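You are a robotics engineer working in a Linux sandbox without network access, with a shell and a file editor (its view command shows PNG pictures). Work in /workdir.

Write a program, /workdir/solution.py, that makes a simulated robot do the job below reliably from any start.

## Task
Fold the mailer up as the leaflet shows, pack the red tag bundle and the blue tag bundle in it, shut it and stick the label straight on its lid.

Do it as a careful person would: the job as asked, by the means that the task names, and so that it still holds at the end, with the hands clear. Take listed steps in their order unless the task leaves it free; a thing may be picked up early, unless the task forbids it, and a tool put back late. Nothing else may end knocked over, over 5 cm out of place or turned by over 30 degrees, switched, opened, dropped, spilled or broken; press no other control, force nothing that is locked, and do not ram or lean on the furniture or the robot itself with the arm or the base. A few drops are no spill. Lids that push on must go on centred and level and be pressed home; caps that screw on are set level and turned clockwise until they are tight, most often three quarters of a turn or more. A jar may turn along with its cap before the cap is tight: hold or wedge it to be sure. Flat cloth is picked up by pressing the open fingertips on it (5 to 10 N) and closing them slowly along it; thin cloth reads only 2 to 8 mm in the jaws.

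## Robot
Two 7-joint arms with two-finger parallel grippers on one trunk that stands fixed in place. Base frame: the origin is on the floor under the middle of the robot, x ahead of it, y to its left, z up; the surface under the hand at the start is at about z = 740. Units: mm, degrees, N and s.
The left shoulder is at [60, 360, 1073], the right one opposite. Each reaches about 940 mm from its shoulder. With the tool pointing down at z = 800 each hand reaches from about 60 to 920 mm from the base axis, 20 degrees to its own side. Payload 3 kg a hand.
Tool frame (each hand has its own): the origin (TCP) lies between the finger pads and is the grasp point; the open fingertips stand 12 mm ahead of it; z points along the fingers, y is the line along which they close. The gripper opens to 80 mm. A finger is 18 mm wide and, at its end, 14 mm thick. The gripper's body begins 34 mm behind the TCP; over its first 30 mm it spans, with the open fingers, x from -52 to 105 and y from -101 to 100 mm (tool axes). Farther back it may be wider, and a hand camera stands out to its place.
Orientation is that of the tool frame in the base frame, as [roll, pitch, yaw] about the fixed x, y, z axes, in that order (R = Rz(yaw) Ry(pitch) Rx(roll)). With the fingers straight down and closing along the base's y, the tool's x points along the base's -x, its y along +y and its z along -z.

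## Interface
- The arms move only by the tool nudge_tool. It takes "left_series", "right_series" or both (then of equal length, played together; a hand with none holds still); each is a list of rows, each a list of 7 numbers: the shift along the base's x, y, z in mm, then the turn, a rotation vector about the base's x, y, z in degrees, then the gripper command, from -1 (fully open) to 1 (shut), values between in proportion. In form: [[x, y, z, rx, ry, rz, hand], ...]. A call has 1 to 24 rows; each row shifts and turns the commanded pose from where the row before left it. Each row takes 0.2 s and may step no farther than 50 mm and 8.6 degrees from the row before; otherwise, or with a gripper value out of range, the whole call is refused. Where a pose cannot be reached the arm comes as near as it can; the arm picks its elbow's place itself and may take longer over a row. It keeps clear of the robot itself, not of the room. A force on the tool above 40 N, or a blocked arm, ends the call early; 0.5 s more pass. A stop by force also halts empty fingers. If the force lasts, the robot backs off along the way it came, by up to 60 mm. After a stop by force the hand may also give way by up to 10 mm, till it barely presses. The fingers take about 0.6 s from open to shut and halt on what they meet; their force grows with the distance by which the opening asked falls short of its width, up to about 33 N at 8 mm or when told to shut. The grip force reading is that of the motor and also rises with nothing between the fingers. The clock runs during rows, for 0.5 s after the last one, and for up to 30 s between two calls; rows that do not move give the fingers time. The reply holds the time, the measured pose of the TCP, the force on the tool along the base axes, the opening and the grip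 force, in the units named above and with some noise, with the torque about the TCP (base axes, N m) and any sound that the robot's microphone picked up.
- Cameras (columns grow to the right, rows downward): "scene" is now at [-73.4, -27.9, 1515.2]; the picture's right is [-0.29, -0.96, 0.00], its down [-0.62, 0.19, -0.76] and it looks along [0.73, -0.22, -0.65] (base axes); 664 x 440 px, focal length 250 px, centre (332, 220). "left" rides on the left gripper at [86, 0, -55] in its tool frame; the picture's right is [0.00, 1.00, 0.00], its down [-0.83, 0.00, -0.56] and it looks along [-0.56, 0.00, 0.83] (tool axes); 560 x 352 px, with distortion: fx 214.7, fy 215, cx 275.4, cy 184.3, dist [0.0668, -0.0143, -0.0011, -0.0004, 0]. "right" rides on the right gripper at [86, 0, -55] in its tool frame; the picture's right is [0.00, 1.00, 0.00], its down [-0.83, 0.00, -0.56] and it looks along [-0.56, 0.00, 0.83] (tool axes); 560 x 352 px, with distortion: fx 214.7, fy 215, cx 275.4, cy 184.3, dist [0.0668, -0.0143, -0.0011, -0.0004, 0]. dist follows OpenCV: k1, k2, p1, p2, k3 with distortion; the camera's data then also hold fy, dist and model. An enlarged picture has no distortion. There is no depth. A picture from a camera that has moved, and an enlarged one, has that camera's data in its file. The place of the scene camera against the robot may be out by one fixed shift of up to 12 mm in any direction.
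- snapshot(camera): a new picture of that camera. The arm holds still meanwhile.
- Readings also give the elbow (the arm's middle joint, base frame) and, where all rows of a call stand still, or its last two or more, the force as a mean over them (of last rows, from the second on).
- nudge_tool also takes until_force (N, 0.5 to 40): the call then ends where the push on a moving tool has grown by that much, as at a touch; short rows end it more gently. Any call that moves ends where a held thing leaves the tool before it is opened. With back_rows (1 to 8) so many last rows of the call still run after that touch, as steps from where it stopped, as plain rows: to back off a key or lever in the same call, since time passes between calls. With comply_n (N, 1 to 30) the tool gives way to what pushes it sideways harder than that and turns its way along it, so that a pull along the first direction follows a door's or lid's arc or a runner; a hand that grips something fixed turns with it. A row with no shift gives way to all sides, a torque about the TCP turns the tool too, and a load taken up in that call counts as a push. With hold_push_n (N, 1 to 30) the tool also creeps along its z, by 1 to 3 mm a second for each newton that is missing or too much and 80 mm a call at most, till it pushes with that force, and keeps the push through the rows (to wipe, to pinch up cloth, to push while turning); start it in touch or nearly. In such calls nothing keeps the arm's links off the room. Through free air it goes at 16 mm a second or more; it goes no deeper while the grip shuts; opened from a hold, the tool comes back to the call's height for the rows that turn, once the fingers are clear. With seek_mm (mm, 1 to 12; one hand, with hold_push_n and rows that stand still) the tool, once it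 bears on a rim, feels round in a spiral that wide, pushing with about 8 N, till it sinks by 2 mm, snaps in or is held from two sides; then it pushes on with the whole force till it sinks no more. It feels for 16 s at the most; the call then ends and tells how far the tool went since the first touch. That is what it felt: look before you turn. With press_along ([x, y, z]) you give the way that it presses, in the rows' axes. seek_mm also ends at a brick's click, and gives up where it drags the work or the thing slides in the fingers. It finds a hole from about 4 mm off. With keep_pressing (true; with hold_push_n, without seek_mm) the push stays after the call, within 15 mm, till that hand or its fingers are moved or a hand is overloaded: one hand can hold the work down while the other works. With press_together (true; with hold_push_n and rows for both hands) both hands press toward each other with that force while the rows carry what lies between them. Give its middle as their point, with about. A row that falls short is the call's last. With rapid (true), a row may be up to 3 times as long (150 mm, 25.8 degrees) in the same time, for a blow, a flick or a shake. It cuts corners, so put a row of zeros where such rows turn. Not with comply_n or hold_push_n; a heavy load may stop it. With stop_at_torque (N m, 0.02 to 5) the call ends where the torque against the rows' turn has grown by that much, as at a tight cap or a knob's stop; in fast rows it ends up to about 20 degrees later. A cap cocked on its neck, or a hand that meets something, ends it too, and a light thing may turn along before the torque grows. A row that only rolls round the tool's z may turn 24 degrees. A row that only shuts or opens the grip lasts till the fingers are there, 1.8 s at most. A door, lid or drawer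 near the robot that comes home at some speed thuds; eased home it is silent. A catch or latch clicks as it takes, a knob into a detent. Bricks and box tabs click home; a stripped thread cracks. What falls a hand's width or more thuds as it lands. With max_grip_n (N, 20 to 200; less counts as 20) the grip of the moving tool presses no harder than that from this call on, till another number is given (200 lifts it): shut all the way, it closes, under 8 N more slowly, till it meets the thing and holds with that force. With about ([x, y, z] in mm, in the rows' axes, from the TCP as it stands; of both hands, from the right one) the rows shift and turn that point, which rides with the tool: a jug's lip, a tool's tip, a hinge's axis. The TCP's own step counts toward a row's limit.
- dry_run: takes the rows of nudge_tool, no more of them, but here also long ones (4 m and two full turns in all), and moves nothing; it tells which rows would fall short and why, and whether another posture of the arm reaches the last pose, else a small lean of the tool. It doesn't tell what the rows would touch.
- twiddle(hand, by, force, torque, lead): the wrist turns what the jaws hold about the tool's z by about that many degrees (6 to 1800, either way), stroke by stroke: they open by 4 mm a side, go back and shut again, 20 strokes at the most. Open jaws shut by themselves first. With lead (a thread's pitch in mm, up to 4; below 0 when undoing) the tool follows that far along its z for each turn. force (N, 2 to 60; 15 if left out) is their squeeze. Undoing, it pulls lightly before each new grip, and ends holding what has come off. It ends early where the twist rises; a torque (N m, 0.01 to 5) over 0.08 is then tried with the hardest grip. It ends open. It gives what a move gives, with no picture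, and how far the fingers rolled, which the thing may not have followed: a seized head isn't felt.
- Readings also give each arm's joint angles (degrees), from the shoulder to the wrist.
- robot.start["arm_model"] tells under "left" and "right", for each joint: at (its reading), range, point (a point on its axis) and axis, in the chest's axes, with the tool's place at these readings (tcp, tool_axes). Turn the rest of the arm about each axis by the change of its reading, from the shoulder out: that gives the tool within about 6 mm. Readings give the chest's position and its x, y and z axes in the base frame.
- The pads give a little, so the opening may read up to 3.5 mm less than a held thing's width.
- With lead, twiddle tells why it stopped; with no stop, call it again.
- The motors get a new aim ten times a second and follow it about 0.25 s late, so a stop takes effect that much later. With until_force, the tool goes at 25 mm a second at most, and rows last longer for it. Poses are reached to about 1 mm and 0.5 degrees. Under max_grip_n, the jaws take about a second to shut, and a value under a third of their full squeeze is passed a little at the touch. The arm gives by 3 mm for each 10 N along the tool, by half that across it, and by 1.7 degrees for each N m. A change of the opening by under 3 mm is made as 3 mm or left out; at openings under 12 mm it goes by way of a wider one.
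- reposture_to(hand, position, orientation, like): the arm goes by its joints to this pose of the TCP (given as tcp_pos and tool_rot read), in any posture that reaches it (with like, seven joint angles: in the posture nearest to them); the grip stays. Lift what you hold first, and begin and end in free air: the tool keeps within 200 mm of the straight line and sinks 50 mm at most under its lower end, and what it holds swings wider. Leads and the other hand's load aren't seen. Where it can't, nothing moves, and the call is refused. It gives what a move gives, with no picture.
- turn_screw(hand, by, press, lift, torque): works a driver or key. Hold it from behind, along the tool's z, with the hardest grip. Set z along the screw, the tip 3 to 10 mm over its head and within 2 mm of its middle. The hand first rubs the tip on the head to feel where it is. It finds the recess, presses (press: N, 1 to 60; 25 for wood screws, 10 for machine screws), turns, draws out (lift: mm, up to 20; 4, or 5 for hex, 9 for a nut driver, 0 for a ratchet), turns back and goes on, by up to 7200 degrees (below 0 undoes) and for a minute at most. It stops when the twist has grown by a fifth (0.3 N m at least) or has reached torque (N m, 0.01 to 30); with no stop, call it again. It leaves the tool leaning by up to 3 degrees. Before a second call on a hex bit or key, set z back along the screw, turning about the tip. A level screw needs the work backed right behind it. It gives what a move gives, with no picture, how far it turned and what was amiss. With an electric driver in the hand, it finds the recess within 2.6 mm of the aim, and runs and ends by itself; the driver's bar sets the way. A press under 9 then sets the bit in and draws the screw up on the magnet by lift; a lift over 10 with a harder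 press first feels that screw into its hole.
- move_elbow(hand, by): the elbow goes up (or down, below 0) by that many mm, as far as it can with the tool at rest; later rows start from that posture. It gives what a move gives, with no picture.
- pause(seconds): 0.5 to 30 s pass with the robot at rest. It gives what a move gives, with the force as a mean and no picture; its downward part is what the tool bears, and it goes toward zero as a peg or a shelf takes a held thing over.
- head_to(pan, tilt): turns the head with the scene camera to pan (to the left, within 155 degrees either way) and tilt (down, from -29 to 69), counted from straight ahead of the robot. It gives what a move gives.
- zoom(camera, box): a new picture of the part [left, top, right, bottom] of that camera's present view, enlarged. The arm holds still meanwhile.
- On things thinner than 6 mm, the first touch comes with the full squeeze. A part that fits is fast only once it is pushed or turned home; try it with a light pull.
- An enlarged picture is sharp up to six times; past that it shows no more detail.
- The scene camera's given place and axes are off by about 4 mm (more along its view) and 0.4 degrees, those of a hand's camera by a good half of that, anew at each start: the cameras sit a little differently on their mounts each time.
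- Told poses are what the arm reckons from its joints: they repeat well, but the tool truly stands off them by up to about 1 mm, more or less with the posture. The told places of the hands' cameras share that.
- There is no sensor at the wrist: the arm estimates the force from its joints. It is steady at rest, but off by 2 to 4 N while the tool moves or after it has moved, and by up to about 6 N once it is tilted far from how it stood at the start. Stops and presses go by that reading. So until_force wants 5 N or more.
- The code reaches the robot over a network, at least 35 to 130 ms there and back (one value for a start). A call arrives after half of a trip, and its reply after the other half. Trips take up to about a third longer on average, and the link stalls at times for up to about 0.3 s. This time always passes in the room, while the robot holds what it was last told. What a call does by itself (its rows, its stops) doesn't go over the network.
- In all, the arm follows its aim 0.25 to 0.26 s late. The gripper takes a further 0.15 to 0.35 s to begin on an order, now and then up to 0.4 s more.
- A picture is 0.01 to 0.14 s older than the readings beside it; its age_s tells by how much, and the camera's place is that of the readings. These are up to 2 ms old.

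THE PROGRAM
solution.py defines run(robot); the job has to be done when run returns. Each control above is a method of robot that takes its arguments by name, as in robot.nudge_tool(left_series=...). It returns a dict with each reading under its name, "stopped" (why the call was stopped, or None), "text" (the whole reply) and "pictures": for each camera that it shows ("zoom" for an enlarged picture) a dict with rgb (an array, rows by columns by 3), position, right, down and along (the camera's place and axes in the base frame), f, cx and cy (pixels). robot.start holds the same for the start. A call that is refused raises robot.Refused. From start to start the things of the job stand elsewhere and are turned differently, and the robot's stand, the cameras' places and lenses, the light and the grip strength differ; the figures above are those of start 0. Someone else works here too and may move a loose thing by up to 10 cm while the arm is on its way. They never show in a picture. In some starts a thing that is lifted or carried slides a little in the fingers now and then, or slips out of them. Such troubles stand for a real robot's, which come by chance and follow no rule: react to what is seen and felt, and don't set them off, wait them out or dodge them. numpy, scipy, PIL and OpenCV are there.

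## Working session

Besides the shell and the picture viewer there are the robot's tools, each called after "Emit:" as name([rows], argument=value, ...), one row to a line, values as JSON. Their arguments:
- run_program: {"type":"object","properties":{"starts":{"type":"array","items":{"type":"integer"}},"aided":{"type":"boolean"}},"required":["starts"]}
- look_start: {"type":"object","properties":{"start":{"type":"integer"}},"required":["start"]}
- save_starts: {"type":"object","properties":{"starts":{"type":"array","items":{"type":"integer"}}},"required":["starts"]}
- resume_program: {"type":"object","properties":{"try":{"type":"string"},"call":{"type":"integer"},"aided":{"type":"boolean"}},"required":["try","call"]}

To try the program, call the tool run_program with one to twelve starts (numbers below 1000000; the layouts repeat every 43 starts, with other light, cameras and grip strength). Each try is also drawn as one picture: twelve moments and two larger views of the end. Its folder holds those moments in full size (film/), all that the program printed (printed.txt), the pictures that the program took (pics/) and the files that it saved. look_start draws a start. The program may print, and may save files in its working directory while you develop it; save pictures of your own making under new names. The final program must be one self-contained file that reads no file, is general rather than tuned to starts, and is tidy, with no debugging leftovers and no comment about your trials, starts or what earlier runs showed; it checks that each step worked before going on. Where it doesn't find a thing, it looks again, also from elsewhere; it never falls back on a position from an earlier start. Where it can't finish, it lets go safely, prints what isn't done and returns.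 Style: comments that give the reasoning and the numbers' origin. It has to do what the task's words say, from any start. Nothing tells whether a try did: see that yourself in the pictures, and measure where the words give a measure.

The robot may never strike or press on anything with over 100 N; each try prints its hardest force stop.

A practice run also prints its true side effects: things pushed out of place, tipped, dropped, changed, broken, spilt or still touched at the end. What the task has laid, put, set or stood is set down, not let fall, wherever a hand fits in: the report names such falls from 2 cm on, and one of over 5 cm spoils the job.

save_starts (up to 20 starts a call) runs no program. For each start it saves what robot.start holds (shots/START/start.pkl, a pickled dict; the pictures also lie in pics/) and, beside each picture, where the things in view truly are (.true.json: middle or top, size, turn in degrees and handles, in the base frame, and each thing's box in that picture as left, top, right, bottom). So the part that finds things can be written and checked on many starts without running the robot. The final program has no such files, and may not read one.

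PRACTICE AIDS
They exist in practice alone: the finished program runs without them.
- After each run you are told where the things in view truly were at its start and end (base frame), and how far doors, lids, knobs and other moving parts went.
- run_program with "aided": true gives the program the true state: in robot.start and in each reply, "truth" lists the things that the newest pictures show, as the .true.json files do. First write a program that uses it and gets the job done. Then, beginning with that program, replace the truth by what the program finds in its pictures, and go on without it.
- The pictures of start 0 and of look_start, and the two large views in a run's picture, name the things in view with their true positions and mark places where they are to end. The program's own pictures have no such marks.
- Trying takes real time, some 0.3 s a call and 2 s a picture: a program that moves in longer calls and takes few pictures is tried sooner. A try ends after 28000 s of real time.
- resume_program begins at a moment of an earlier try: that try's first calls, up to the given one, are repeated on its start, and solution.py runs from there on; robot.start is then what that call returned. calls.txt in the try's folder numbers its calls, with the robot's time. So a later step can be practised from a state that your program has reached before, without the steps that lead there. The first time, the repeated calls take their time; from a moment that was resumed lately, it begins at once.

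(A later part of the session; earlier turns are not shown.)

```bash
cd /workdir; cat src/d_robot.py; cat dev/hook.py; cat dev/b.sh
```

```text
# ------------------------------------------------------------------ moving

HANDS = ('left', 'right')
TIP = 12.4          # fingertips ahead of the TCP
PALM = 34.0         # the gripper's body behind the TCP
FINGER = 14.0       # a fingertip's thickness
SHOULDER = {'left': np.array([60, 360, 1073.]), 'right': np.array([60, -360, 1073.])}


class Pose:
    """Place of the TCP, the tool's axes as columns, and the opening in mm."""

    def __init__(self, place, axes, opening):
        self.place, self.axes, self.opening = np.asarray(place, float), axes, opening

    def shifted(self, shift):
        return Pose(self.place + shift, self.axes, self.opening)

    def raised(self, height):
        return self.shifted(Z * height)

    def backed(self, distance):
        return self.shifted(-self.axes[:, 2] * distance)

    def opened(self, opening):
        return Pose(self.place, self.axes, opening)

    def turned(self, point, axis, deg):
        rotation = turn(axis, deg)
        return Pose(point + rotation @ (self.place - point), rotation @ self.axes, self.opening)


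def tool_axes(pointing, camera):
    """The fingers point along `pointing`, and the hand's camera stands out toward `camera`."""
    z = pointing / np.linalg.norm(pointing)
    x = camera - z * (camera @ z)
    x /= np.linalg.norm(x)
    return np.column_stack([x, np.cross(z, x), z])


def downward(camera, toward=X, lean=0.0):
    """Tool axes pointing down, with the wrist leaning by `lean` degrees `toward` a level direction."""
    return turn(np.cross(Z, toward), lean) @ tool_axes(-Z, camera)


def stretch(hand, pose):
    """Shoulder to wrist, from the arm model: the wrist is 207 behind the TCP and 88 aside; 719 is full stretch."""
    wrist = pose.backed(207).place - SHOULDER[hand]
    along = wrist @ pose.axes[:, 2]
    return np.hypot(along, np.sqrt(wrist @ wrist - along ** 2) - 88)


class Section:
    """An upright plane across a crease, in which a hand folds: u runs along `way`, h up from `origin`.

    The jaws close in that plane. `roll` leans the wrist toward +u, `pitch` toward the camera's side.
    """

    def __init__(self, origin, way, camera):
        self.origin, self.way, self.camera = origin, way, camera

    def pose(self, u, h, roll, opening, across=0.0, ahead=0.0, pitch=0.0):
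        """The point of the tool `across` toward +u and `ahead` of the TCP comes to (u, h)."""
        rolled = turn(np.cross(Z, self.way), roll)
        place = self.origin + self.way * u + Z * h - rolled @ (self.way * across - Z * ahead)
        return Pose(place, rolled @ downward(self.camera, self.camera, pitch), opening)

    def arc(self, radius, fold, *rest, **options):
        """The same for a point on a flap that lay toward -u and is folded up by `fold`."""
        return self.pose(-radius * cos(fold), HALF_CARD + radius * sin(fold), *rest, **options)


class Arms:
    """The robot's controls, with poses in place of rows."""

    def __init__(self, robot):
        self.robot, self.reply, self.heard = robot, robot.start, ''
        self.aim = {hand: self.pose(hand) for hand in HANDS}
        self.model = robot.start.get('arm_model')
        self.mounts = {camera: np.zeros(6) for camera in (*HANDS, 'scene')}

    def pose(self, hand):
        axes = Rotation.from_euler('xyz', self.reply[hand + '_tool_rot'], degrees=True).as_matrix()
        return Pose(self.reply[hand + '_tcp_pos'], axes, self.opening(hand))

    def opening(self, hand):
        return self.reply[hand + '_gripper_width']

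    def force(self, hand):
        return np.array(self.reply[hand + '_wrist_force'])

    def sync(self, *hands):
        """Rows count from the robot's own aim, which drifts from ours; at rest in free air it is the pose."""
        for hand in hands:
            self.aim[hand] = self.pose(hand).opened(self.aim[hand].opening)

    def call(self, control, **arguments):
        self.reply = getattr(self.robot, control)(**arguments)
        self.heard += ''.join(line for line in self.reply['text'].splitlines() if 'heard' in line)
        return self.reply

    def split(self, ways, step, swing):
        """For each hand, its aim and the poses from there on, all hands in step."""
        series = {hand: [self.aim[hand]] for hand in ways}
        for k in range(max(map(len, ways.values()))):
            legs = {hand: (series[hand][-1], way[min(k, len(way) - 1)]) for hand, way in ways.items()}
            count = max(1, *(math.ceil(max(np.linalg.norm(row[:3]) / step, np.linalg.norm(row[3:6]) / swing) - 1e-6)
                             for row in (self.row(*leg) for leg in legs.values())))
            for hand, (a, b) in legs.items():
                row = np.array(self.row(a, b))
                series[hand] += [Pose(a.place + row[:3] * t,
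                                      Rotation.from_rotvec(np.radians(row[3:6]) * t).as_matrix() @ a.axes, b.opening)
                                 for t in np.arange(1, count + 1) / count]
        return series

    @staticmethod
    def row(a, b):
        rotation = np.degrees(Rotation.from_matrix(b.axes @ a.axes.T).as_rotvec())
        return [*map(float, b.place - a.place), *map(float, rotation), float(np.clip(1 - b.opening / 40, -1, 1))]

    def move(self, left=None, right=None, step=40.0, swing=8.0, **options):
        """Take one hand or both through a pose or a list of poses; `step` and `swing` limit each 0.2 s."""
        ways = {hand: way if isinstance(way, list) else [way]
                for hand, way in zip(HANDS, (left, right)) if way is not None}
        jolts = 0
        for _ in range(8):
            series = self.split(ways, step, swing)
            for first in range(0, len(series[next(iter(ways))]) - 1, 24):
                part = {hand: poses[first:first + 25] for hand, poses in series.items()}
                reply = self.call('nudge_tool', **options, **{
                    hand + '_series': list(map(self.row, poses, poses[1:])) for hand, poses in part.items()})
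                self.aim.update({hand: poses[-1] for hand, poses in part.items()})
                if reply['stopped'] or 'out of reach' in reply['text']:
                    break
            else:
                return
            # A stop takes the press off a hand that holds the work down, so that hand has to press anew.
            pressing = {hand: [self.aim[hand]] for hand in HANDS if hand not in ways
                        and np.linalg.norm(self.aim[hand].place - self.pose(hand).place) > 2.5}
            self.sync(*HANDS)
            # A flap that slides off both fingers counts as a lost load, and card that catches for a moment as
            # an overload. Neither harms, so go on from the nearest row; the steps check their grips themselves.
            jolts += 'left the tool' not in reply['text']
            if jolts > 2 or not reply['stopped']:
                raise Trouble(f"the {' and '.join(ways)} hand stopped: {reply['stopped'] or 'out of reach'}")
            done = np.argmin(sum(np.linalg.norm([self.row(self.pose(hand), pose.opened(40)) for pose in poses], axis=1)
                                 for hand, poses in part.items()))
            ways = {hand: poses[first + done:] + poses[-1:] for hand, poses in series.items()} | pressing
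        raise Trouble('the moves kept ending early')

    def go(self, hand, way, **options):
        self.move(**{hand: way}, **options)

    def grip(self, hand, opening, rows=4, **options):
        """Set the opening in place; the fingers take up to 0.6 s and start 0.15 to 0.75 s late."""
        self.go(hand, [self.aim[hand].opened(opening)] * rows, **options)

    def feel(self, hand, pose):
        """Go straight toward a pose until the push has grown by 8 N, twice what the reading may be off."""
        poses = self.split({hand: [pose]}, max(5, np.linalg.norm(pose.place - self.aim[hand].place) / 24), 8)[hand]
        self.call('nudge_tool', until_force=8, **{hand + '_series': list(map(self.row, poses, poses[1:]))})
        self.sync(hand)

    def settle(self, hand, pose, **options):
        """Come to a pose in free air within a millimetre."""
        self.go(hand, [pose] * 2, **options)
        self.sync(hand)

    def swing_to(self, hand, pose, *postures):
        """Go by the joints, in the first of these postures (seven angles) that the robot accepts."""
        orientation = Rotation.from_matrix(pose.axes).as_euler('xyz', degrees=True)
        for like in postures:
            try:
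                reply = self.call('reposture_to', hand=hand, position=pose.place.tolist(),
                                  orientation=orientation.tolist(), like=list(map(float, like)))
            except self.robot.Refused as refusal:
                why = refusal
                continue
            self.sync(hand)
            if reply['stopped']:
                raise Trouble(f"the {hand} arm stopped: {reply['stopped']}")
            return
        raise Trouble(f'the {hand} arm cannot get there: {why}')

    def roomy_posture(self, hand, pose):
        """Joint angles for the pose that keep all joints off their ends and the elbow in."""
        model = self.model[hand]
        low, high = np.array(model['range']).T

        def misses(angles):
            tool = Pose(model['tcp'], np.transpose(model['tool_axes']), 0)
            for point, axis, angle in reversed(list(zip(model['point'], model['axis'], angles - model['at']))):
                tool = tool.turned(np.array(point), axis, angle)
            elbow = Pose(model['point'][3], np.eye(3), 0)
            for k in (2, 1, 0):
                elbow = elbow.turned(np.array(model['point'][k]), model['axis'][k], angles[k] - model['at'][k])
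            # With the sixth joint near 0 the wrist has to spin for the least move.
            # A wall may stand 570 mm to the side, and the elbow takes up 115 mm.
            return np.r_[self.row(tool.shifted(self.reply['chest position']), pose)[:6],
                         15 / (np.r_[np.minimum(angles - low, high - angles), abs(angles[5])] + 3),
                         max(abs(elbow.place[1]) - 420, 0) / 15]

        fits = [optimize.least_squares(misses, (-q3, 15, q3, 140, q5, 45, 85), bounds=(low, high), max_nfev=40)
                for q3 in (-40, 30) for q5 in (-140, 0, 130)]
        return min(fits, key=lambda fit: fit.cost).x

    def wait(self, seconds):
        self.call('pause', seconds=seconds)

    def look(self, camera):
        return View(self.robot.snapshot(camera=camera)['pictures'][camera], self.mounts[camera])

    def zoom(self, view, centre, radius):
        """The scene camera's picture of that much round a point; `view` is a whole one from that camera."""
        middle = view.project(centre)
        half = min(radius * view.data['f'] / np.linalg.norm(centre - view.data['position']), view.width / 2 - 1)
        half = half * np.array([1, view.height / view.width])
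        middle = np.clip(middle, half, (view.width - 1, view.height - 1) - half)
        box = [int(v) for v in (*(middle - half), *(middle + half))]
        return View(self.robot.zoom(camera='scene', box=box)['pictures']['zoom'])




# ---- development hook
from PIL import Image
import pickle, sys
np.set_printoptions(precision=1, suppress=True, linewidth=160)
VERBOSE = 1
import builtins
QUIET = True
def print(*a, loud=False, **k):
    with open('log.txt', 'a') as f: builtins.print(*a, file=f, **k)
    if loud or not QUIET: builtins.print(*a, **k)
def _short(n): return ''.join(w[0] for w in n.split()[1:]).upper()
def _abbr(n): return ''.join(w[0] for w in n.split()).upper()
class Spy:
    def __init__(s, r): s.r = r; s.T = {}; s.fresh = {}; s.start = r.start; s.Refused = r.Refused; s.n = 0; s.pic = None; s.npic = 0; s.elb = (0, 0)
    def __getattr__(s, name):
        def f(**k):
            r = getattr(s.r, name)(**k); s.n += 1
            if 'right_elbow' in r: s.elb = min(s.elb, (round(r['right_elbow'][1]), s.n))
            if name in ('snapshot', 'zoom'):
                s.fresh = {x['name']: x for x in r.get('truth', [])}; s.T.update(s.fresh); s.npic += 1
            odd = [l[:120] for l in r['text'].split('\n') if any(w in l for w in ('stopped in', 'heard', 'out of reach', 'short'))]
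            if odd and VERBOSE: print('   !%d' % s.n, odd, loud='click, click' not in odd[0])
            return r
        return f
def _err(f, t): return '%.1f,%.1f,%.1f' % (*(f.axes.T @ (np.array([*t['centre'][:2], TABLE]) - f.origin))[:2], wrap(t['yaw'] - f.yaw, 180))
def _folds(spy): return ' '.join('%s=%.0f' % (_short(n), x['now']) for n, x in sorted(spy.fresh.items()) if abs(x.get('now', 0)) > 2.5 and n.startswith('mailer'))
def instrument(job, spy):
    def wrapm(n):
        f = getattr(job, n)
        def w(*a, **k):
            r = f(*a, **k); t = spy.T.get('mailer'); tag = '%d %s%s' % (spy.n, n, ' ' + a[0][0] if a and isinstance(a[0], str) else '')
            if n == 'survey':
                print(tag, 'edge %.0f leaf %.0f' % (job.edge, job.leaflet), *[k[0] + ':' + _err(fr, spy.T[k]) for k, fr in (('mailer', job.box), ('label', job.label), ('red tag bundle', job.bundles['red']), ('blue tag bundle', job.bundles['blue'])) if k in spy.T])
            elif n == 'measure':
                print(' ', tag, 'err', t and _err(job.box, t), 'n%d b%.2f' % (r.support, r.bare), ' '.join('%s~%.0f' % (_abbr(k), job.folds[k.replace('_', ' ')]) for k in [x.replace('_', ' ') for x in k]), '|', _folds(spy))
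            elif n == 'find_label': print(' ', tag, _err(job.label, spy.T['label']))
            elif n == 'unmoved': print(' ', tag, r)
            elif n == 'follow_blank': print(' ', tag, job.box, 'd%.0f' % r, t and _err(job.box, t))
            elif n == 'calibrate': print(tag, t and _err(job.box, t), *job.arms.mounts.values())
            elif n == 'take_bundle': t = spy.T.get(a[0] + ' tag bundle'); print(' ', tag, t and _err(job.bundles[a[0]], t), 'w%.1f' % job.arms.opening('left'))
            else: print(tag, *(['q', np.round(job.arms.reply['right_joint angles'])] if n in ('crease_tuck', 'take_label') else [job.folds['lid']] if n == 'shut' else []), *(['elbow', spy.elb] if spy.elb[0] < -430 else [])); spy.elb = (0, 0)
            pickle.dump({k: v for k, v in job.__dict__.items() if k in ('edge', 'leaflet', 'folds')} | dict(model=job.arms.model, box=(job.box.x, job.box.y, job.box.yaw), label=(job.label.x, job.label.y, job.label.yaw), bundles={c: (b.x, b.y, b.yaw) for c, b in job.bundles.items()}, mounts={k: v.tolist() for k, v in job.arms.mounts.items()}, aim={h: (p.place.tolist(), p.axes.tolist(), p.opening) for h, p in job.arms.aim.items()}), open('state_%03d_%s.pkl' % (spy.n, n), 'wb'))
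            return r
        w.step = n; setattr(job, n, w)
    for n in 'survey take_bundle park_bundles follow_blank calibrate measure hook_front get_hold front_wall take_lid crease_front back_wall ears raise_side roll_side change_sides wing wings bring_to_edge crease_tuck pack fill anchor put_back set_wings unmoved carry_box take_tuck shut find_label take_label bring_label stick_label smooth_label'.split(): wrapm(n)
def restore(job, st):
    job.edge, job.leaflet, job.folds = st['edge'], st['leaflet'], st['folds']
    job.arms.model = st.get('model') or job.arms.model
    job.box, job.label = Frame(*st['box']), Frame(*st['label']); job.bundles = {c: Frame(*b) for c, b in st['bundles'].items()}
    job.arms.mounts = {k: np.array(v) for k, v in st['mounts'].items()}
    job.arms.aim = {h: Pose(p, np.array(a), o) for h, (p, a, o) in st['aim'].items()}
def run(robot):
    spy = Spy(robot); job = Job(spy); instrument(job, spy)
    try: MAIN(job)
    except Trouble as e:
        import traceback
        print('TROUBLE', spy.n, e, [(f.name, f.lineno) for f in traceback.extract_tb(e.__traceback__) if f.name not in ('w', 'run', 'MAIN', 'go', 'move')], loud=True)
        for h in HANDS: print(h, job.box and job.box.to_own(job.arms.pose(h).place), job.arms.force(h), job.arms.opening(h), np.round(job.arms.reply[h + '_joint angles']), loud=True)
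        for c in ('scene', 'left', 'right'): Image.fromarray(spy.snapshot(camera=c)['pictures'][c]['rgb']).save('p_end_%s.png' % c); print(_folds(spy))
def MAIN(job):
    for _, f, *a in job.plan(): f(*a)
    summary(job)
def summary(job):
    spy = job.arms.robot; Image.fromarray(job.arms.look('right').data['rgb']).save('p_final.png'); T = spy.T; lid = T['mailer lid']; b = Frame(*lid['centre'][:2], job.box.yaw)
    print('END lid', lid['now'], 'label', _err(b, T['label']), T['label']['foot_top_z'], loud=True)
def peek(job, name=None, cams=('right',), r=200, hs='lr'):
    a = job.arms; spy = a.robot; o = []
    for h in HANDS:
        if h[0] in hs: o.append('%s %s e%s F%s w%.1f' % (h[0], job.box.to_own(a.pose(h).place), (a.pose(h).place - a.aim[h].place) @ job.box.axes, a.force(h) @ job.box.axes, a.opening(h)))
    F = {}
    for c in cams:
        if c == 'scene':
            if job.whole_view is None: job.whole_view = a.look('scene')
            v = a.zoom(job.whole_view, job.box(0, 0, 60), r)
        else: v = a.look(c)
        F.update(spy.fresh)
        if name: Image.fromarray(v.data['rgb']).save('p_%s_%s.png' % (name, c[0]))
    spy.fresh = F; t = F.get('mailer')
    print('  >', name, *o, '\n      ', _folds(spy), t and '@%s t%.0f' % (_err(job.box, t), t['tilt']))
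def trace(job, cams=('right',), hs='r', only=None):
    f = job.arms.move; n = [0]
    def w(*a, **k):
        try: f(*a, **k)
        finally:
            n[0] += 1
            if only is None or n[0] in only: peek(job, 't%02d' % n[0], cams, hs=hs)
    job.arms.move = w
def go_on(job, first, last=None):
    plan = job.plan(); names = [(' '.join([getattr(f, 'step', f.__name__), *[x for x in a if isinstance(x, str)]])) for _, f, *a in plan]
    for _, f, *a in plan[names.index(first):last and names.index(last) + 1]: f(*a)
def trace_all(job, cams=('left', 'right'), hs='lr'):
    n = [0]
    for name in ('move', 'swing_to'):
        def w(*a, f=getattr(job.arms, name), name=name, **k):
            try: f(*a, **k)
            finally:
                n[0] += 1; peek(job, 't%02d%s' % (n[0], name[0]), cams, hs=hs)
        setattr(job.arms, name, w)
def wallpeek(job, hand, tag):
    a = job.arms; spy = a.robot; a.look(hand); T = spy.fresh; g = lambda n: T['mailer %s %s' % (hand, n)]['now']
    try: o, t, i = g('outer wall'), g('wall top'), g('inner wall'); x = 88.3 + 57 * cos(o) + 6.7 * cos(o + t) + 57 * cos(o + t + i); s = 'O%.1f T%.1f I%.1f tab%.1f' % (o, t, i, x) + ''.join(' %s%.1f' % (n[7], T[n]['now']) for n in ('mailer back wall', 'mailer front wall', 'mailer lid') if n in T)
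    except KeyError: s = '?'
    p = job.box.to_own(a.pose(hand).place); print(' ', tag, 'z%.1f e%.1f' % (p[2], (a.pose(hand).place - a.aim[hand].place)[2]), 'F', a.force(hand) @ job.box.axes, 'w%.1f' % a.opening(hand), s)
def upto_home(job, hand):
    class Stop(Exception): pass
    f = job.arms.move; n = [0]
    def w(*a, **k):
        f(*a, **k); n[0] += 1
        if n[0] == 5: raise Stop
    job.arms.move = w
    try: job.roll_side(hand)
    except Stop: job.arms.move = f
    s = SIDE[hand]; section = Section(job.box(WIDTH * s, -8), job.box.way(-s, 0), job.box.way(0, -1))
    return lambda z, roll, opening: section.pose(-HALF_CARD, z, roll, opening, -4.75, -34)
def lab(job, tag, save=True):
    a=job.arms; v=a.look('right'); t=a.robot.fresh.get('label'); p=a.pose('right')
    print('  L',tag,job.box.to_own(p.place),'F',a.force('right')@job.box.axes,'w%.1f'%a.opening('right'),*(t and (job.box.to_own(np.array(t['centre'])),round(t['yaw']-job.box.yaw,1),t.get('tilt'),t['foot_top_z']) or ()))
    if save: Image.fromarray(v.data['rgb']).save('p_%s.png'%tag)
def trace_label(job, first=0):
    f = job.arms.move; n = [0]
    def w(*a, **k):
        f(*a, **k); n[0] += 1
        if n[0] >= first: lab(job, 't%02d' % n[0])
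    job.arms.move = w
def displace(job, x, y, yaw, tell=False):
    arms, start, goal = job.arms, job.box, Frame(x, y, yaw); keep = arms.aim['right']
    g = lambda box, opening=0, height=44: wall_grip(box, 'right', opening, height, -36)
    Arms.move(arms, right=[g(start, 30, 230), g(start, 30, 90), g(start, 30)] + [g(start)] * 4)
    Arms.move(arms, right=[g(start.toward(goal, t)) for t in steps(0, 1, .1)])
    Arms.move(arms, right=[g(goal, 30)] * 3 + [g(goal, 30, 230), keep])
    if tell: job.box = goal
def folds_line(job, tag, keys=('RLW', 'LLW', 'L', 'TF')):
    a = job.arms; spy = a.robot
    if job.whole_view is None: job.whole_view = a.look('scene')
    F = {}
    for c in ('right', 'left'): a.look(c); F.update(spy.fresh)
    a.zoom(job.whole_view, job.box(0, 0, 60), 200); F.update(spy.fresh); spy.fresh = F; t = F.get('mailer')
    print('  >', tag, job.box.to_own(a.pose('left').place), *[x for x in _folds(spy).split() if x.split('=')[0] in keys], t and '@' + _err(job.box, t))
def trace_folds(job):
    f = job.arms.move; n = [0]
    def w(*a, **k):
        try: f(*a, **k)
        finally: n[0] += 1; folds_line(job, n[0])
    job.arms.move = w
#!/bin/bash
# b.sh                      : src + hook
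# b.sh RUN CALL "code"      : resume with the state saved at that call
cd /workdir; cat src/[a-y]_*.py dev/hook.py > solution.py
if [ -n "$1" ]; then python3 - "$@" <<'P'
import sys,glob,pickle
f=sorted(glob.glob(f'/workdir/runs/{sys.argv[1]}*/state_{int(sys.argv[2]):03d}_*.pkl'))[-1]; st=pickle.load(open(f,'rb'))
import numpy as np
def plain(x):
    if isinstance(x,dict): return {k:plain(v) for k,v in x.items()}
    if isinstance(x,(list,tuple)): return [plain(v) for v in x]
    return 1e9 if x==np.inf else float(x)
open('/workdir/solution.py','a').write('QUIET=False\ndef MAIN(job):\n    restore(job,%r)\n    job.arms.robot.n=%s\n'%(plain(st),sys.argv[2])+''.join('    '+l+'\n' for l in sys.argv[3].split('\n')))
P
fi
python3 -m py_compile solution.py
```

```bash
cd /workdir; sed -n 1,345p src/e_job.py
```

```text
# ------------------------------------------------------------------ the job

REST = {'left': (470, 470), 'right': (470, -370)}
# Joint angles that lead reposture_to into the wanted posture. The arms are mirror images, so one
# set serves both. They come from the arm model, chosen to keep the joints off their limits.
AT_REST = (-12, -10, 0, 140, 0, 50, -12)
AT_TUCK = (21, 15, 2, 124, 38, 26, -82)
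AT_ANCHOR = (-5, 46, 29, 105, 35, 40, -119)
AT_LABEL = (0, 20, 45, 130, -95, 62, 42)
SIDE = {'right': 1, 'left': -1}
OTHER = {'right': 'left', 'left': 'right'}
GRIP_X = 50.0       # the front wall and the tuck flap are pinched this far from the middle
BUNDLE_GRIP = 20    # N; the lightest grip that the robot offers


class Bench:
    """What is known about the table, and the ways to find out."""

    def __init__(self, robot):
        self.arms = Arms(robot)
        self.box, self.folds, self.bundles = None, {}, {}
        self.edge = self.leaflet = self.label = self.whole_view = None

    def rest(self, hand, height=290):
        self.arms.swing_to(hand, Pose((*REST[hand], TABLE + height), downward(-X), 80), AT_REST)

    def overview(self):
        """The work area from the head; hands that are 460 mm up hide none of it."""
        for hand in HANDS:
            self.rest(hand, 460)
        if self.whole_view is None:
            self.arms.call('head_to', pan=0, tilt=48)
            self.whole_view = self.arms.look('scene')
        return self.arms.zoom(self.whole_view, np.array([580, -40, TABLE]), 680)

    def hand_views(self):
        """Pictures from both hands that cover the work area between them."""
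        for hand, y, camera in (('left', 330, Y), ('right', -330, -Y), ('left', 330, -X), ('right', -330, -X)):
            self.rest(hand)
            self.arms.go(hand, Pose((500, y, TABLE + 290), downward(camera), 80))
            view = self.arms.look(hand)
            self.rest(hand)
            yield view

    def seek(self, what, see, view=None):
        """The first thing that `see` finds, from the head or else from the hands."""
        found = see(view or self.overview())
        views = self.hand_views()
        while not found:
            view = next(views, None)
            if view is None:
                raise Trouble(f'the {what} is nowhere to be seen')
            found = see(view)
        return found

    def seek_blank(self, view=None):
        self.box = self.seek('flat mailer', lambda v: see_blank(v, self.edge), view).frame

    def seek_bundle(self, colour, view=None):
        # Farther left than the left hand's resting place stand other red and blue things.
        self.bundles[colour] = self.seek(colour + ' bundle', lambda v: next(
            (frame for frame in see_bundles(v, colour, self.edge) if frame.y < 560), None), view)

    def survey(self):
        view = self.overview()
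        self.edge = self.seek("table's edge", see_edge, view)
        self.leaflet = see_leaflet(view, self.edge)
        self.seek_blank(view)
        self.label = self.seek('label', see_label, view)
        for colour in ('red', 'blue'):
            self.seek_bundle(colour, view)
        # The head's camera may be out by 20 mm, a hand's by a quarter of that.
        rough = self.edge
        self.edge = next((x for x in map(see_edge, self.hand_views()) if x and abs(x - rough) < 45), None)
        if self.edge is None:
            raise Trouble("the hands' cameras do not find the table's edge where the head's does")

    def calibrate(self):
        """Find how each hand's camera sits, from the flat blank seen with the hand turned two ways.

        Tells whether the blank lay still meanwhile.
        """
        views = []
        self.rest('right')
        for hand in HANDS:
            for camera in (-SIDE[hand] * Y, -X):
                self.arms.go(hand, [Pose(self.box(0, 40, 170) + 30 * camera, downward(camera), 80)] * 2)
                views.append(self.arms.look(hand))
            self.rest(hand)
        fit = Fit(views, MAILER, self.box, mounts=('left', 'left', 'right', 'right'))
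        if fit.support < 600 or fit.bare > .02:
            return False
        self.box = fit.frame
        self.arms.mounts.update(fit.mounts)
        return True

    def measure(self, hand, **loose):
        """Bring the mailer's place and the named folds up to date from where that hand is."""
        loose = {name.replace('_', ' '): spread for name, spread in loose.items()}
        # A fold that has been worked is known to a few degrees; an untouched one is flat.
        loose = {**{name: 3 for name in self.folds}, **loose}
        folds = {name: self.folds.get(name, 0) for name in loose}
        view = self.arms.look(hand)
        fit = Fit([view], MAILER, self.box, folds, loose, reaches=(24, 12, 6, 3, 2))
        if fit.support < 90 or fit.bare > .03:      # it may have been moved: try from where most card shows, too
            start, _ = search(view, view.card - view.table.astype(float), MAILER, folds, self.box, 130, 40)
            other = Fit([view], MAILER, start, folds, loose, reaches=(24, 12, 6, 3, 2))
            fit = max(fit, other, key=Fit.merit)
        if fit.support < 40 or fit.bare > .1:
            raise Trouble('the mailer is not as it should be by now')
        self.box, self.folds = fit.frame, fit.folds
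        return fit

    def unmoved(self, *hands):
        """Whether the mailer still lies where it was measured, as seen from a hand that is about to touch it."""
        fit = Fit([self.arms.look(hand) for hand in hands], MAILER, self.box, self.folds)
        return fit.support >= 25 and fit.bare < .05 and fit.frame.gap(self.box) < 12

    def look_down(self, hand, **loose):
        """Measure the mailer from above the upright lid, whose flap reaches up to 214 mm."""
        self.arms.go(hand, [Pose(self.box(0, 0, 260), downward(self.box.way(0, -1)), 80)] * 2)
        return self.measure(hand, **loose)

    def carry_box(self, goal):
        """Take the box to another place by its finished right wall, gripped in front of the wing."""
        arms, start = self.arms, self.box
        grip = lambda box, opening=0, height=44: wall_grip(box, 'right', opening, height, -36)
        arms.go('right', [grip(start, 30, 245), grip(start, 30, 90), grip(start, 30)] + [grip(start)] * 4)
        arms.go('right', [grip(start.toward(goal, t)) for t in steps(0, 1, .1)])
        arms.go('right', [grip(goal, 30)] * 3 + [grip(goal, 30, 245)])
        self.box = goal


class Bundles(Bench):
    """Moving the tag bundles."""

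    def bundle_grip(self, bundle, offset):
        """The left hand's grip across a bundle, `offset` from its middle toward the camera's end."""
        bearing = np.degrees(np.arctan2(*(bundle.origin - SHOULDER['left'])[1::-1]))
        # The last joint is in the middle of its range with the camera 140 degrees round from the arm.
        camera = heading(bearing + 140 + wrap(bundle.yaw - bearing - 140, 180))
        for lean in (0, 8, 15, 22):     # a far bundle is reached with the wrist leaning back
            axes = downward(camera, camera * np.sign(camera @ -heading(bearing)), lean)
            pose = Pose(bundle(0, 0, 5 + TIP * cos(lean) + 9 * sin(lean)) + camera * offset, axes, 70)
            if max(stretch('left', pose), stretch('left', pose.raised(120))) < 700:
                break
        return pose

    def holds_bundle(self):
        return self.arms.aim['left'].opening == 0 and 32 < self.arms.opening('left') < 46

    def sight_bundle(self, colour, offset, height):
        """Look at a bundle from that height over its grip; tells whether it lies where it was last seen."""
        last = self.bundles[colour]
        self.arms.settle('left', self.bundle_grip(last, offset).raised(height))
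        near = [frame for frame in see_bundles(self.arms.look('left'), colour, self.edge) if frame.gap(last, 0) < 150]
        if near:
            self.bundles[colour] = Frame(near[0].x, near[0].y, last.yaw + wrap(near[0].yaw - last.yaw, 180))
        elif height > 100:
            self.seek_bundle(colour)
        return bool(near) and self.bundles[colour].gap(last, 46) < height / 4

    def take_bundle(self, colour, offset):
        """Pick it up; gives the grip as it would be with the bundle lying at the base's origin."""
        arms = self.arms
        for _ in range(8):
            if not (self.sight_bundle(colour, offset, 120) and self.sight_bundle(colour, offset, 40)):
                continue
            bundle = self.bundles[colour]
            grip = self.bundle_grip(bundle, offset)
            with contextlib.suppress(Trouble):      # a finger that lands on it shows in the opening below
                arms.go('left', [grip.raised(25), grip, grip], step=10)
                arms.grip('left', 0, 5, max_grip_n=BUNDLE_GRIP)
            if self.holds_bundle():
                own = Frame(bundle.x, bundle.y, bundle.yaw + 180 * (grip.axes[:, 0] @ bundle.way(1, 0) < 0))
                return Pose(own.to_own(grip.place), own.axes.T @ grip.axes, 0)
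            self.drop_grip(70)
        raise Trouble(f'the {colour} bundle could not be gripped')

    @staticmethod
    def carrying(grip, frame, height):
        """The hand's pose that has the bundle at that frame, with its underside so high."""
        return Pose(frame.to_base(grip.place) + Z * height, frame.axes @ grip.axes, 0)

    def drop_grip(self, opening):
        self.arms.grip('left', opening)
        self.arms.go('left', self.arms.aim['left'].raised(120), max_grip_n=200)

    def park_bundles(self):
        """Set both bundles down to the left of where the mailer is folded."""
        # Another job's parts lie there, from 108 to 302 mm behind the table's edge. The strip before them
        # serves unless it is too near the shoulder for the elbow; then the strip behind them is within reach.
        if self.edge > 360:
            slots = [Frame(self.edge + 52, y, 90) for y in (490, 380)]
        else:
            slots = [Frame(self.edge + 365, y, 180) for y in (420, 340)]
        for colour, slot in zip(sorted(self.bundles, key=lambda c: self.bundles[c].gap(slots[0], 0)), slots):
            for _ in range(4):
                grip = self.take_bundle(colour, 0)
                # Low, so that a slip is harmless, but over the other bundle; first to the strip, then along it.
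                way = [self.arms.aim['left'].raised(26),
                       self.carrying(grip, Frame(slot.x, min(self.bundles[colour].y, slot.y), slot.yaw), 26),
                       self.carrying(grip, slot, 26)]
                self.arms.go('left', way, step=30)
                if self.holds_bundle():
                    self.arms.go('left', [self.carrying(grip, slot, .5)] * 2, step=6)
                    self.drop_grip(60)
                    self.bundles[colour] = slot
                    break
                self.drop_grip(60)
                self.seek_bundle(colour)
            else:
                raise Trouble(f'the {colour} bundle keeps slipping out')

    def pack(self, colour, x):
        """Lay a bundle on the mailer's floor, lengthwise from front to back, at that x."""
        arms = self.arms
        # Gripped near its front end, the hand stays clear of the lid.
        grip = self.take_bundle(colour, 30)
        at = lambda x, y, z: self.carrying(grip, Frame(*self.box(x, y)[:2], self.box.yaw - 90), z)
        lifted = arms.aim['left'].raised(26)
        arms.go('left', [lifted, lifted.shifted(Y * min(0, 270 - lifted.place[1])),
                         at(-190, -30, 26), at(-150, -70, 80), at(x, -57, 80), at(x, -57, 80)], step=30)
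        if self.holds_bundle():
            self.measure('left')
            # The palm meets the front wall's top with the bundle 6 mm over the floor. A bundle that has slid
            # forward in the fingers lands on that wall instead, and is tried again farther in.
            for y in (3, 10, 17):
                arms.go('left', [at(x, y - 30, 78), at(x, y, 74), at(x, y, 74)], step=20)
                arms.feel('left', at(x, y, 8.5))
                if arms.aim['left'].place[2] < at(x, y, 40).place[2]:
                    break
            else:
                raise Trouble(f'the {colour} bundle does not go into the box')
            # Pushed against the back wall, it leaves room for the tuck flap.
            arms.go('left', [arms.aim['left'].shifted(self.box.way(0, 6, .5))] * 2, step=3)
            arms.grip('left', 45)
        arms.go('left', [at(x, y, z).opened(45) for y, z in ((3, 70), (-20, 230))], max_grip_n=200)

    def fill(self):
        """Pack until both bundles are seen in the box."""
        inside = dict.fromkeys(('red', 'blue'))
        for _ in range(6):
            colour = next(colour for colour, x in inside.items() if x is None)
            # The hand reaches 102 mm to either side of a bundle, lower than the walls' tops.
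            if (abs(self.box.to_own(self.bundles[colour].origin)[:2]) < (200, 165)).all():
                self.look_down('right')
                self.carry_box(Frame(*self.box(0, 100)[:2], self.box.yaw))
                self.rest('right')
            self.pack(colour, -30 if any(x is not None and x > 0 for x in inside.values()) else 30)
            view = self.look_down('left').views[0]
            inside = {colour: see_packed(view, colour, self.box) for colour in inside}
            if None not in inside.values():
                return
            self.rest('left')
            if inside[colour] is None:
                self.seek_bundle(colour)
        raise Trouble('the bundles keep slipping out')


def front_pinch(box, fold, opening=0, height=0, tip=0):
    """The right hand's pinch on the front wall; `tip` raises the floor about the back crease."""
    crease = box(GRIP_X, DEPTH - 2 * DEPTH * cos(tip), height + 2 * DEPTH * sin(tip))
    return Section(crease, box.way(0, 1), box.way(1, 0)).arc(47, fold, fold - 90, opening)


def tuck_pinch(box, hand, fold, opening=0, height=0, back=0, lag=0, pitch=14, x=GRIP_X):
    """A pinch 40 mm up the tuck flap, with the back wall and the lid in one plane at `fold`.

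    The flap trails that plane by `lag` degrees; `back` withdraws the hand along the flap.
    """
    s = SIDE[hand]
    section = Section(box(s * x, DEPTH, height), box.way(0, -1), box.way(s, 0))
    u = -(WALL + LID) * cos(fold) - (40 + back) * cos(fold - lag)
    h = (WALL + LID) * sin(fold) + (40 + back) * sin(fold - lag)
    return section.pose(u, h + HALF_CARD, fold - lag - 90, opening, pitch=pitch)


def holder(box, hand, opening=0, height=0):
    """The pinch that holds the lid upright, with the wrist leaning away from the other hand.

    The lid's crease gives by 4 degrees, so the back wall then leans out by 2 or 3: the side walls'
    tops only fit between front and back wall while these do not lean in.
    """
    return tuck_pinch(box, hand, 90.3, opening, height, lag=-1.2, pitch=25)


def ear_pose(box, hand, end, wall, fold, radius, height, opening, across=0, ahead=0, yaw=None, pitch=0):
    """A tool point (see Section.pose) on an ear, `radius` from its crease and `height` up the wall.

    `end` is 1 for the back wall and -1 for the front one, which stands at `wall` degrees.
    """
    s, yaw = SIDE[hand], fold if yaw is None else yaw
    up = box.way(0, end * cos(wall), sin(wall))
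    along = lambda a: box.way(s * cos(a), -end * sin(wall) * sin(a), cos(wall) * sin(a))
    axes = tool_axes(-up * cos(pitch) - along(yaw) * sin(pitch), end * along(yaw))
    point = box(85 * s, DEPTH * end, HALF_CARD) + up * height + along(fold) * radius
    return Pose(point - along(yaw - 90) * across - axes[:, 2] * ahead, axes, opening)


def wall_grip(box, hand, opening=0, height=44, y=-8):
    return Pose(box(85 * SIDE[hand], y, height), downward(box.way(0, -1)), opening)


class Folding(Bundles):
    """Folding the blank into an open box.

    A crease keeps about two thirds of what it is bent beyond 14 degrees, so whatever has to
    stand by itself is bent well past its place and then let back.
    """

    def pinches(self, hand, what):
        if not 1.5 < self.arms.opening(hand) < 6:       # the card reads 2.8 mm, empty jaws 0
            raise Trouble(f'the {hand} hand has not got the {what}')

    def stations(self):
        """Where the mailer lies for the first folds, for its right side and for its left side."""
        # 590 mm out, both arms work round it with room to spare; a forearm passes up to 210 mm behind it.
        x = min(590, self.leaflet - 228)
        # The feeder ends 75 mm left of the label; at the three stations the right hand reaches out that low
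        # by 215, 335 and 205 mm.
        clear = self.label.y + 75 + 10
        return (Frame(490 + (self.edge - 285) * .35, max(0, clear + 215), -22),
                Frame(x, max(50, clear + 335), -62), Frame(x, max(-50, clear + 205), -108))

    def slide_blank(self, goal, near, straight):
        """Drag the blank with one fingertip pair of each hand until it is that near to the goal."""
        # Leaning outward keeps the wrists apart; leaning more, the left camera would graze the parts beside it.
        arms, lean = self.arms, {'left': 10, 'right': 16}
        for _ in range(12):
            middle, target = self.box(0, 40), goal(0, 40)     # 105 mm round this point there is card all over
            way, twist = target - middle, wrap(goal.yaw - self.box.yaw)
            if abs(way[0]) < near and abs(way[1]) < 2 * near and abs(twist) < straight:
                return
            # The card lags the fingers by a tenth of the way and a quarter of the turn.
            length = np.linalg.norm(way)
            way *= 1 + min(.1 * length + 4, 12) / max(length, 4)
            twist = np.clip(1.25 * twist + 8 * np.sign(twist) * (abs(twist) > 4), -70, 70) * (abs(twist) > straight / 2)

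            # Where the right hand would meet the feeder, it pulls alone, at the middle.
            alone = np.linalg.norm(middle - 105 * heading(90 - twist / 2) - 55 * Y - self.label(0, 40)) < 205
            twist, aside = (0, {'left': 105 * Y + 10 * Z, 'right': 105 * Y}) if alone else (twist, dict.fromkeys(HANDS, 0))

            def hands(shares, z):
                return {hand: [Pose(middle + way * t - SIDE[hand] * 105 * heading(90 + twist * (t - .5)) + aside[hand] + Z * z,
```

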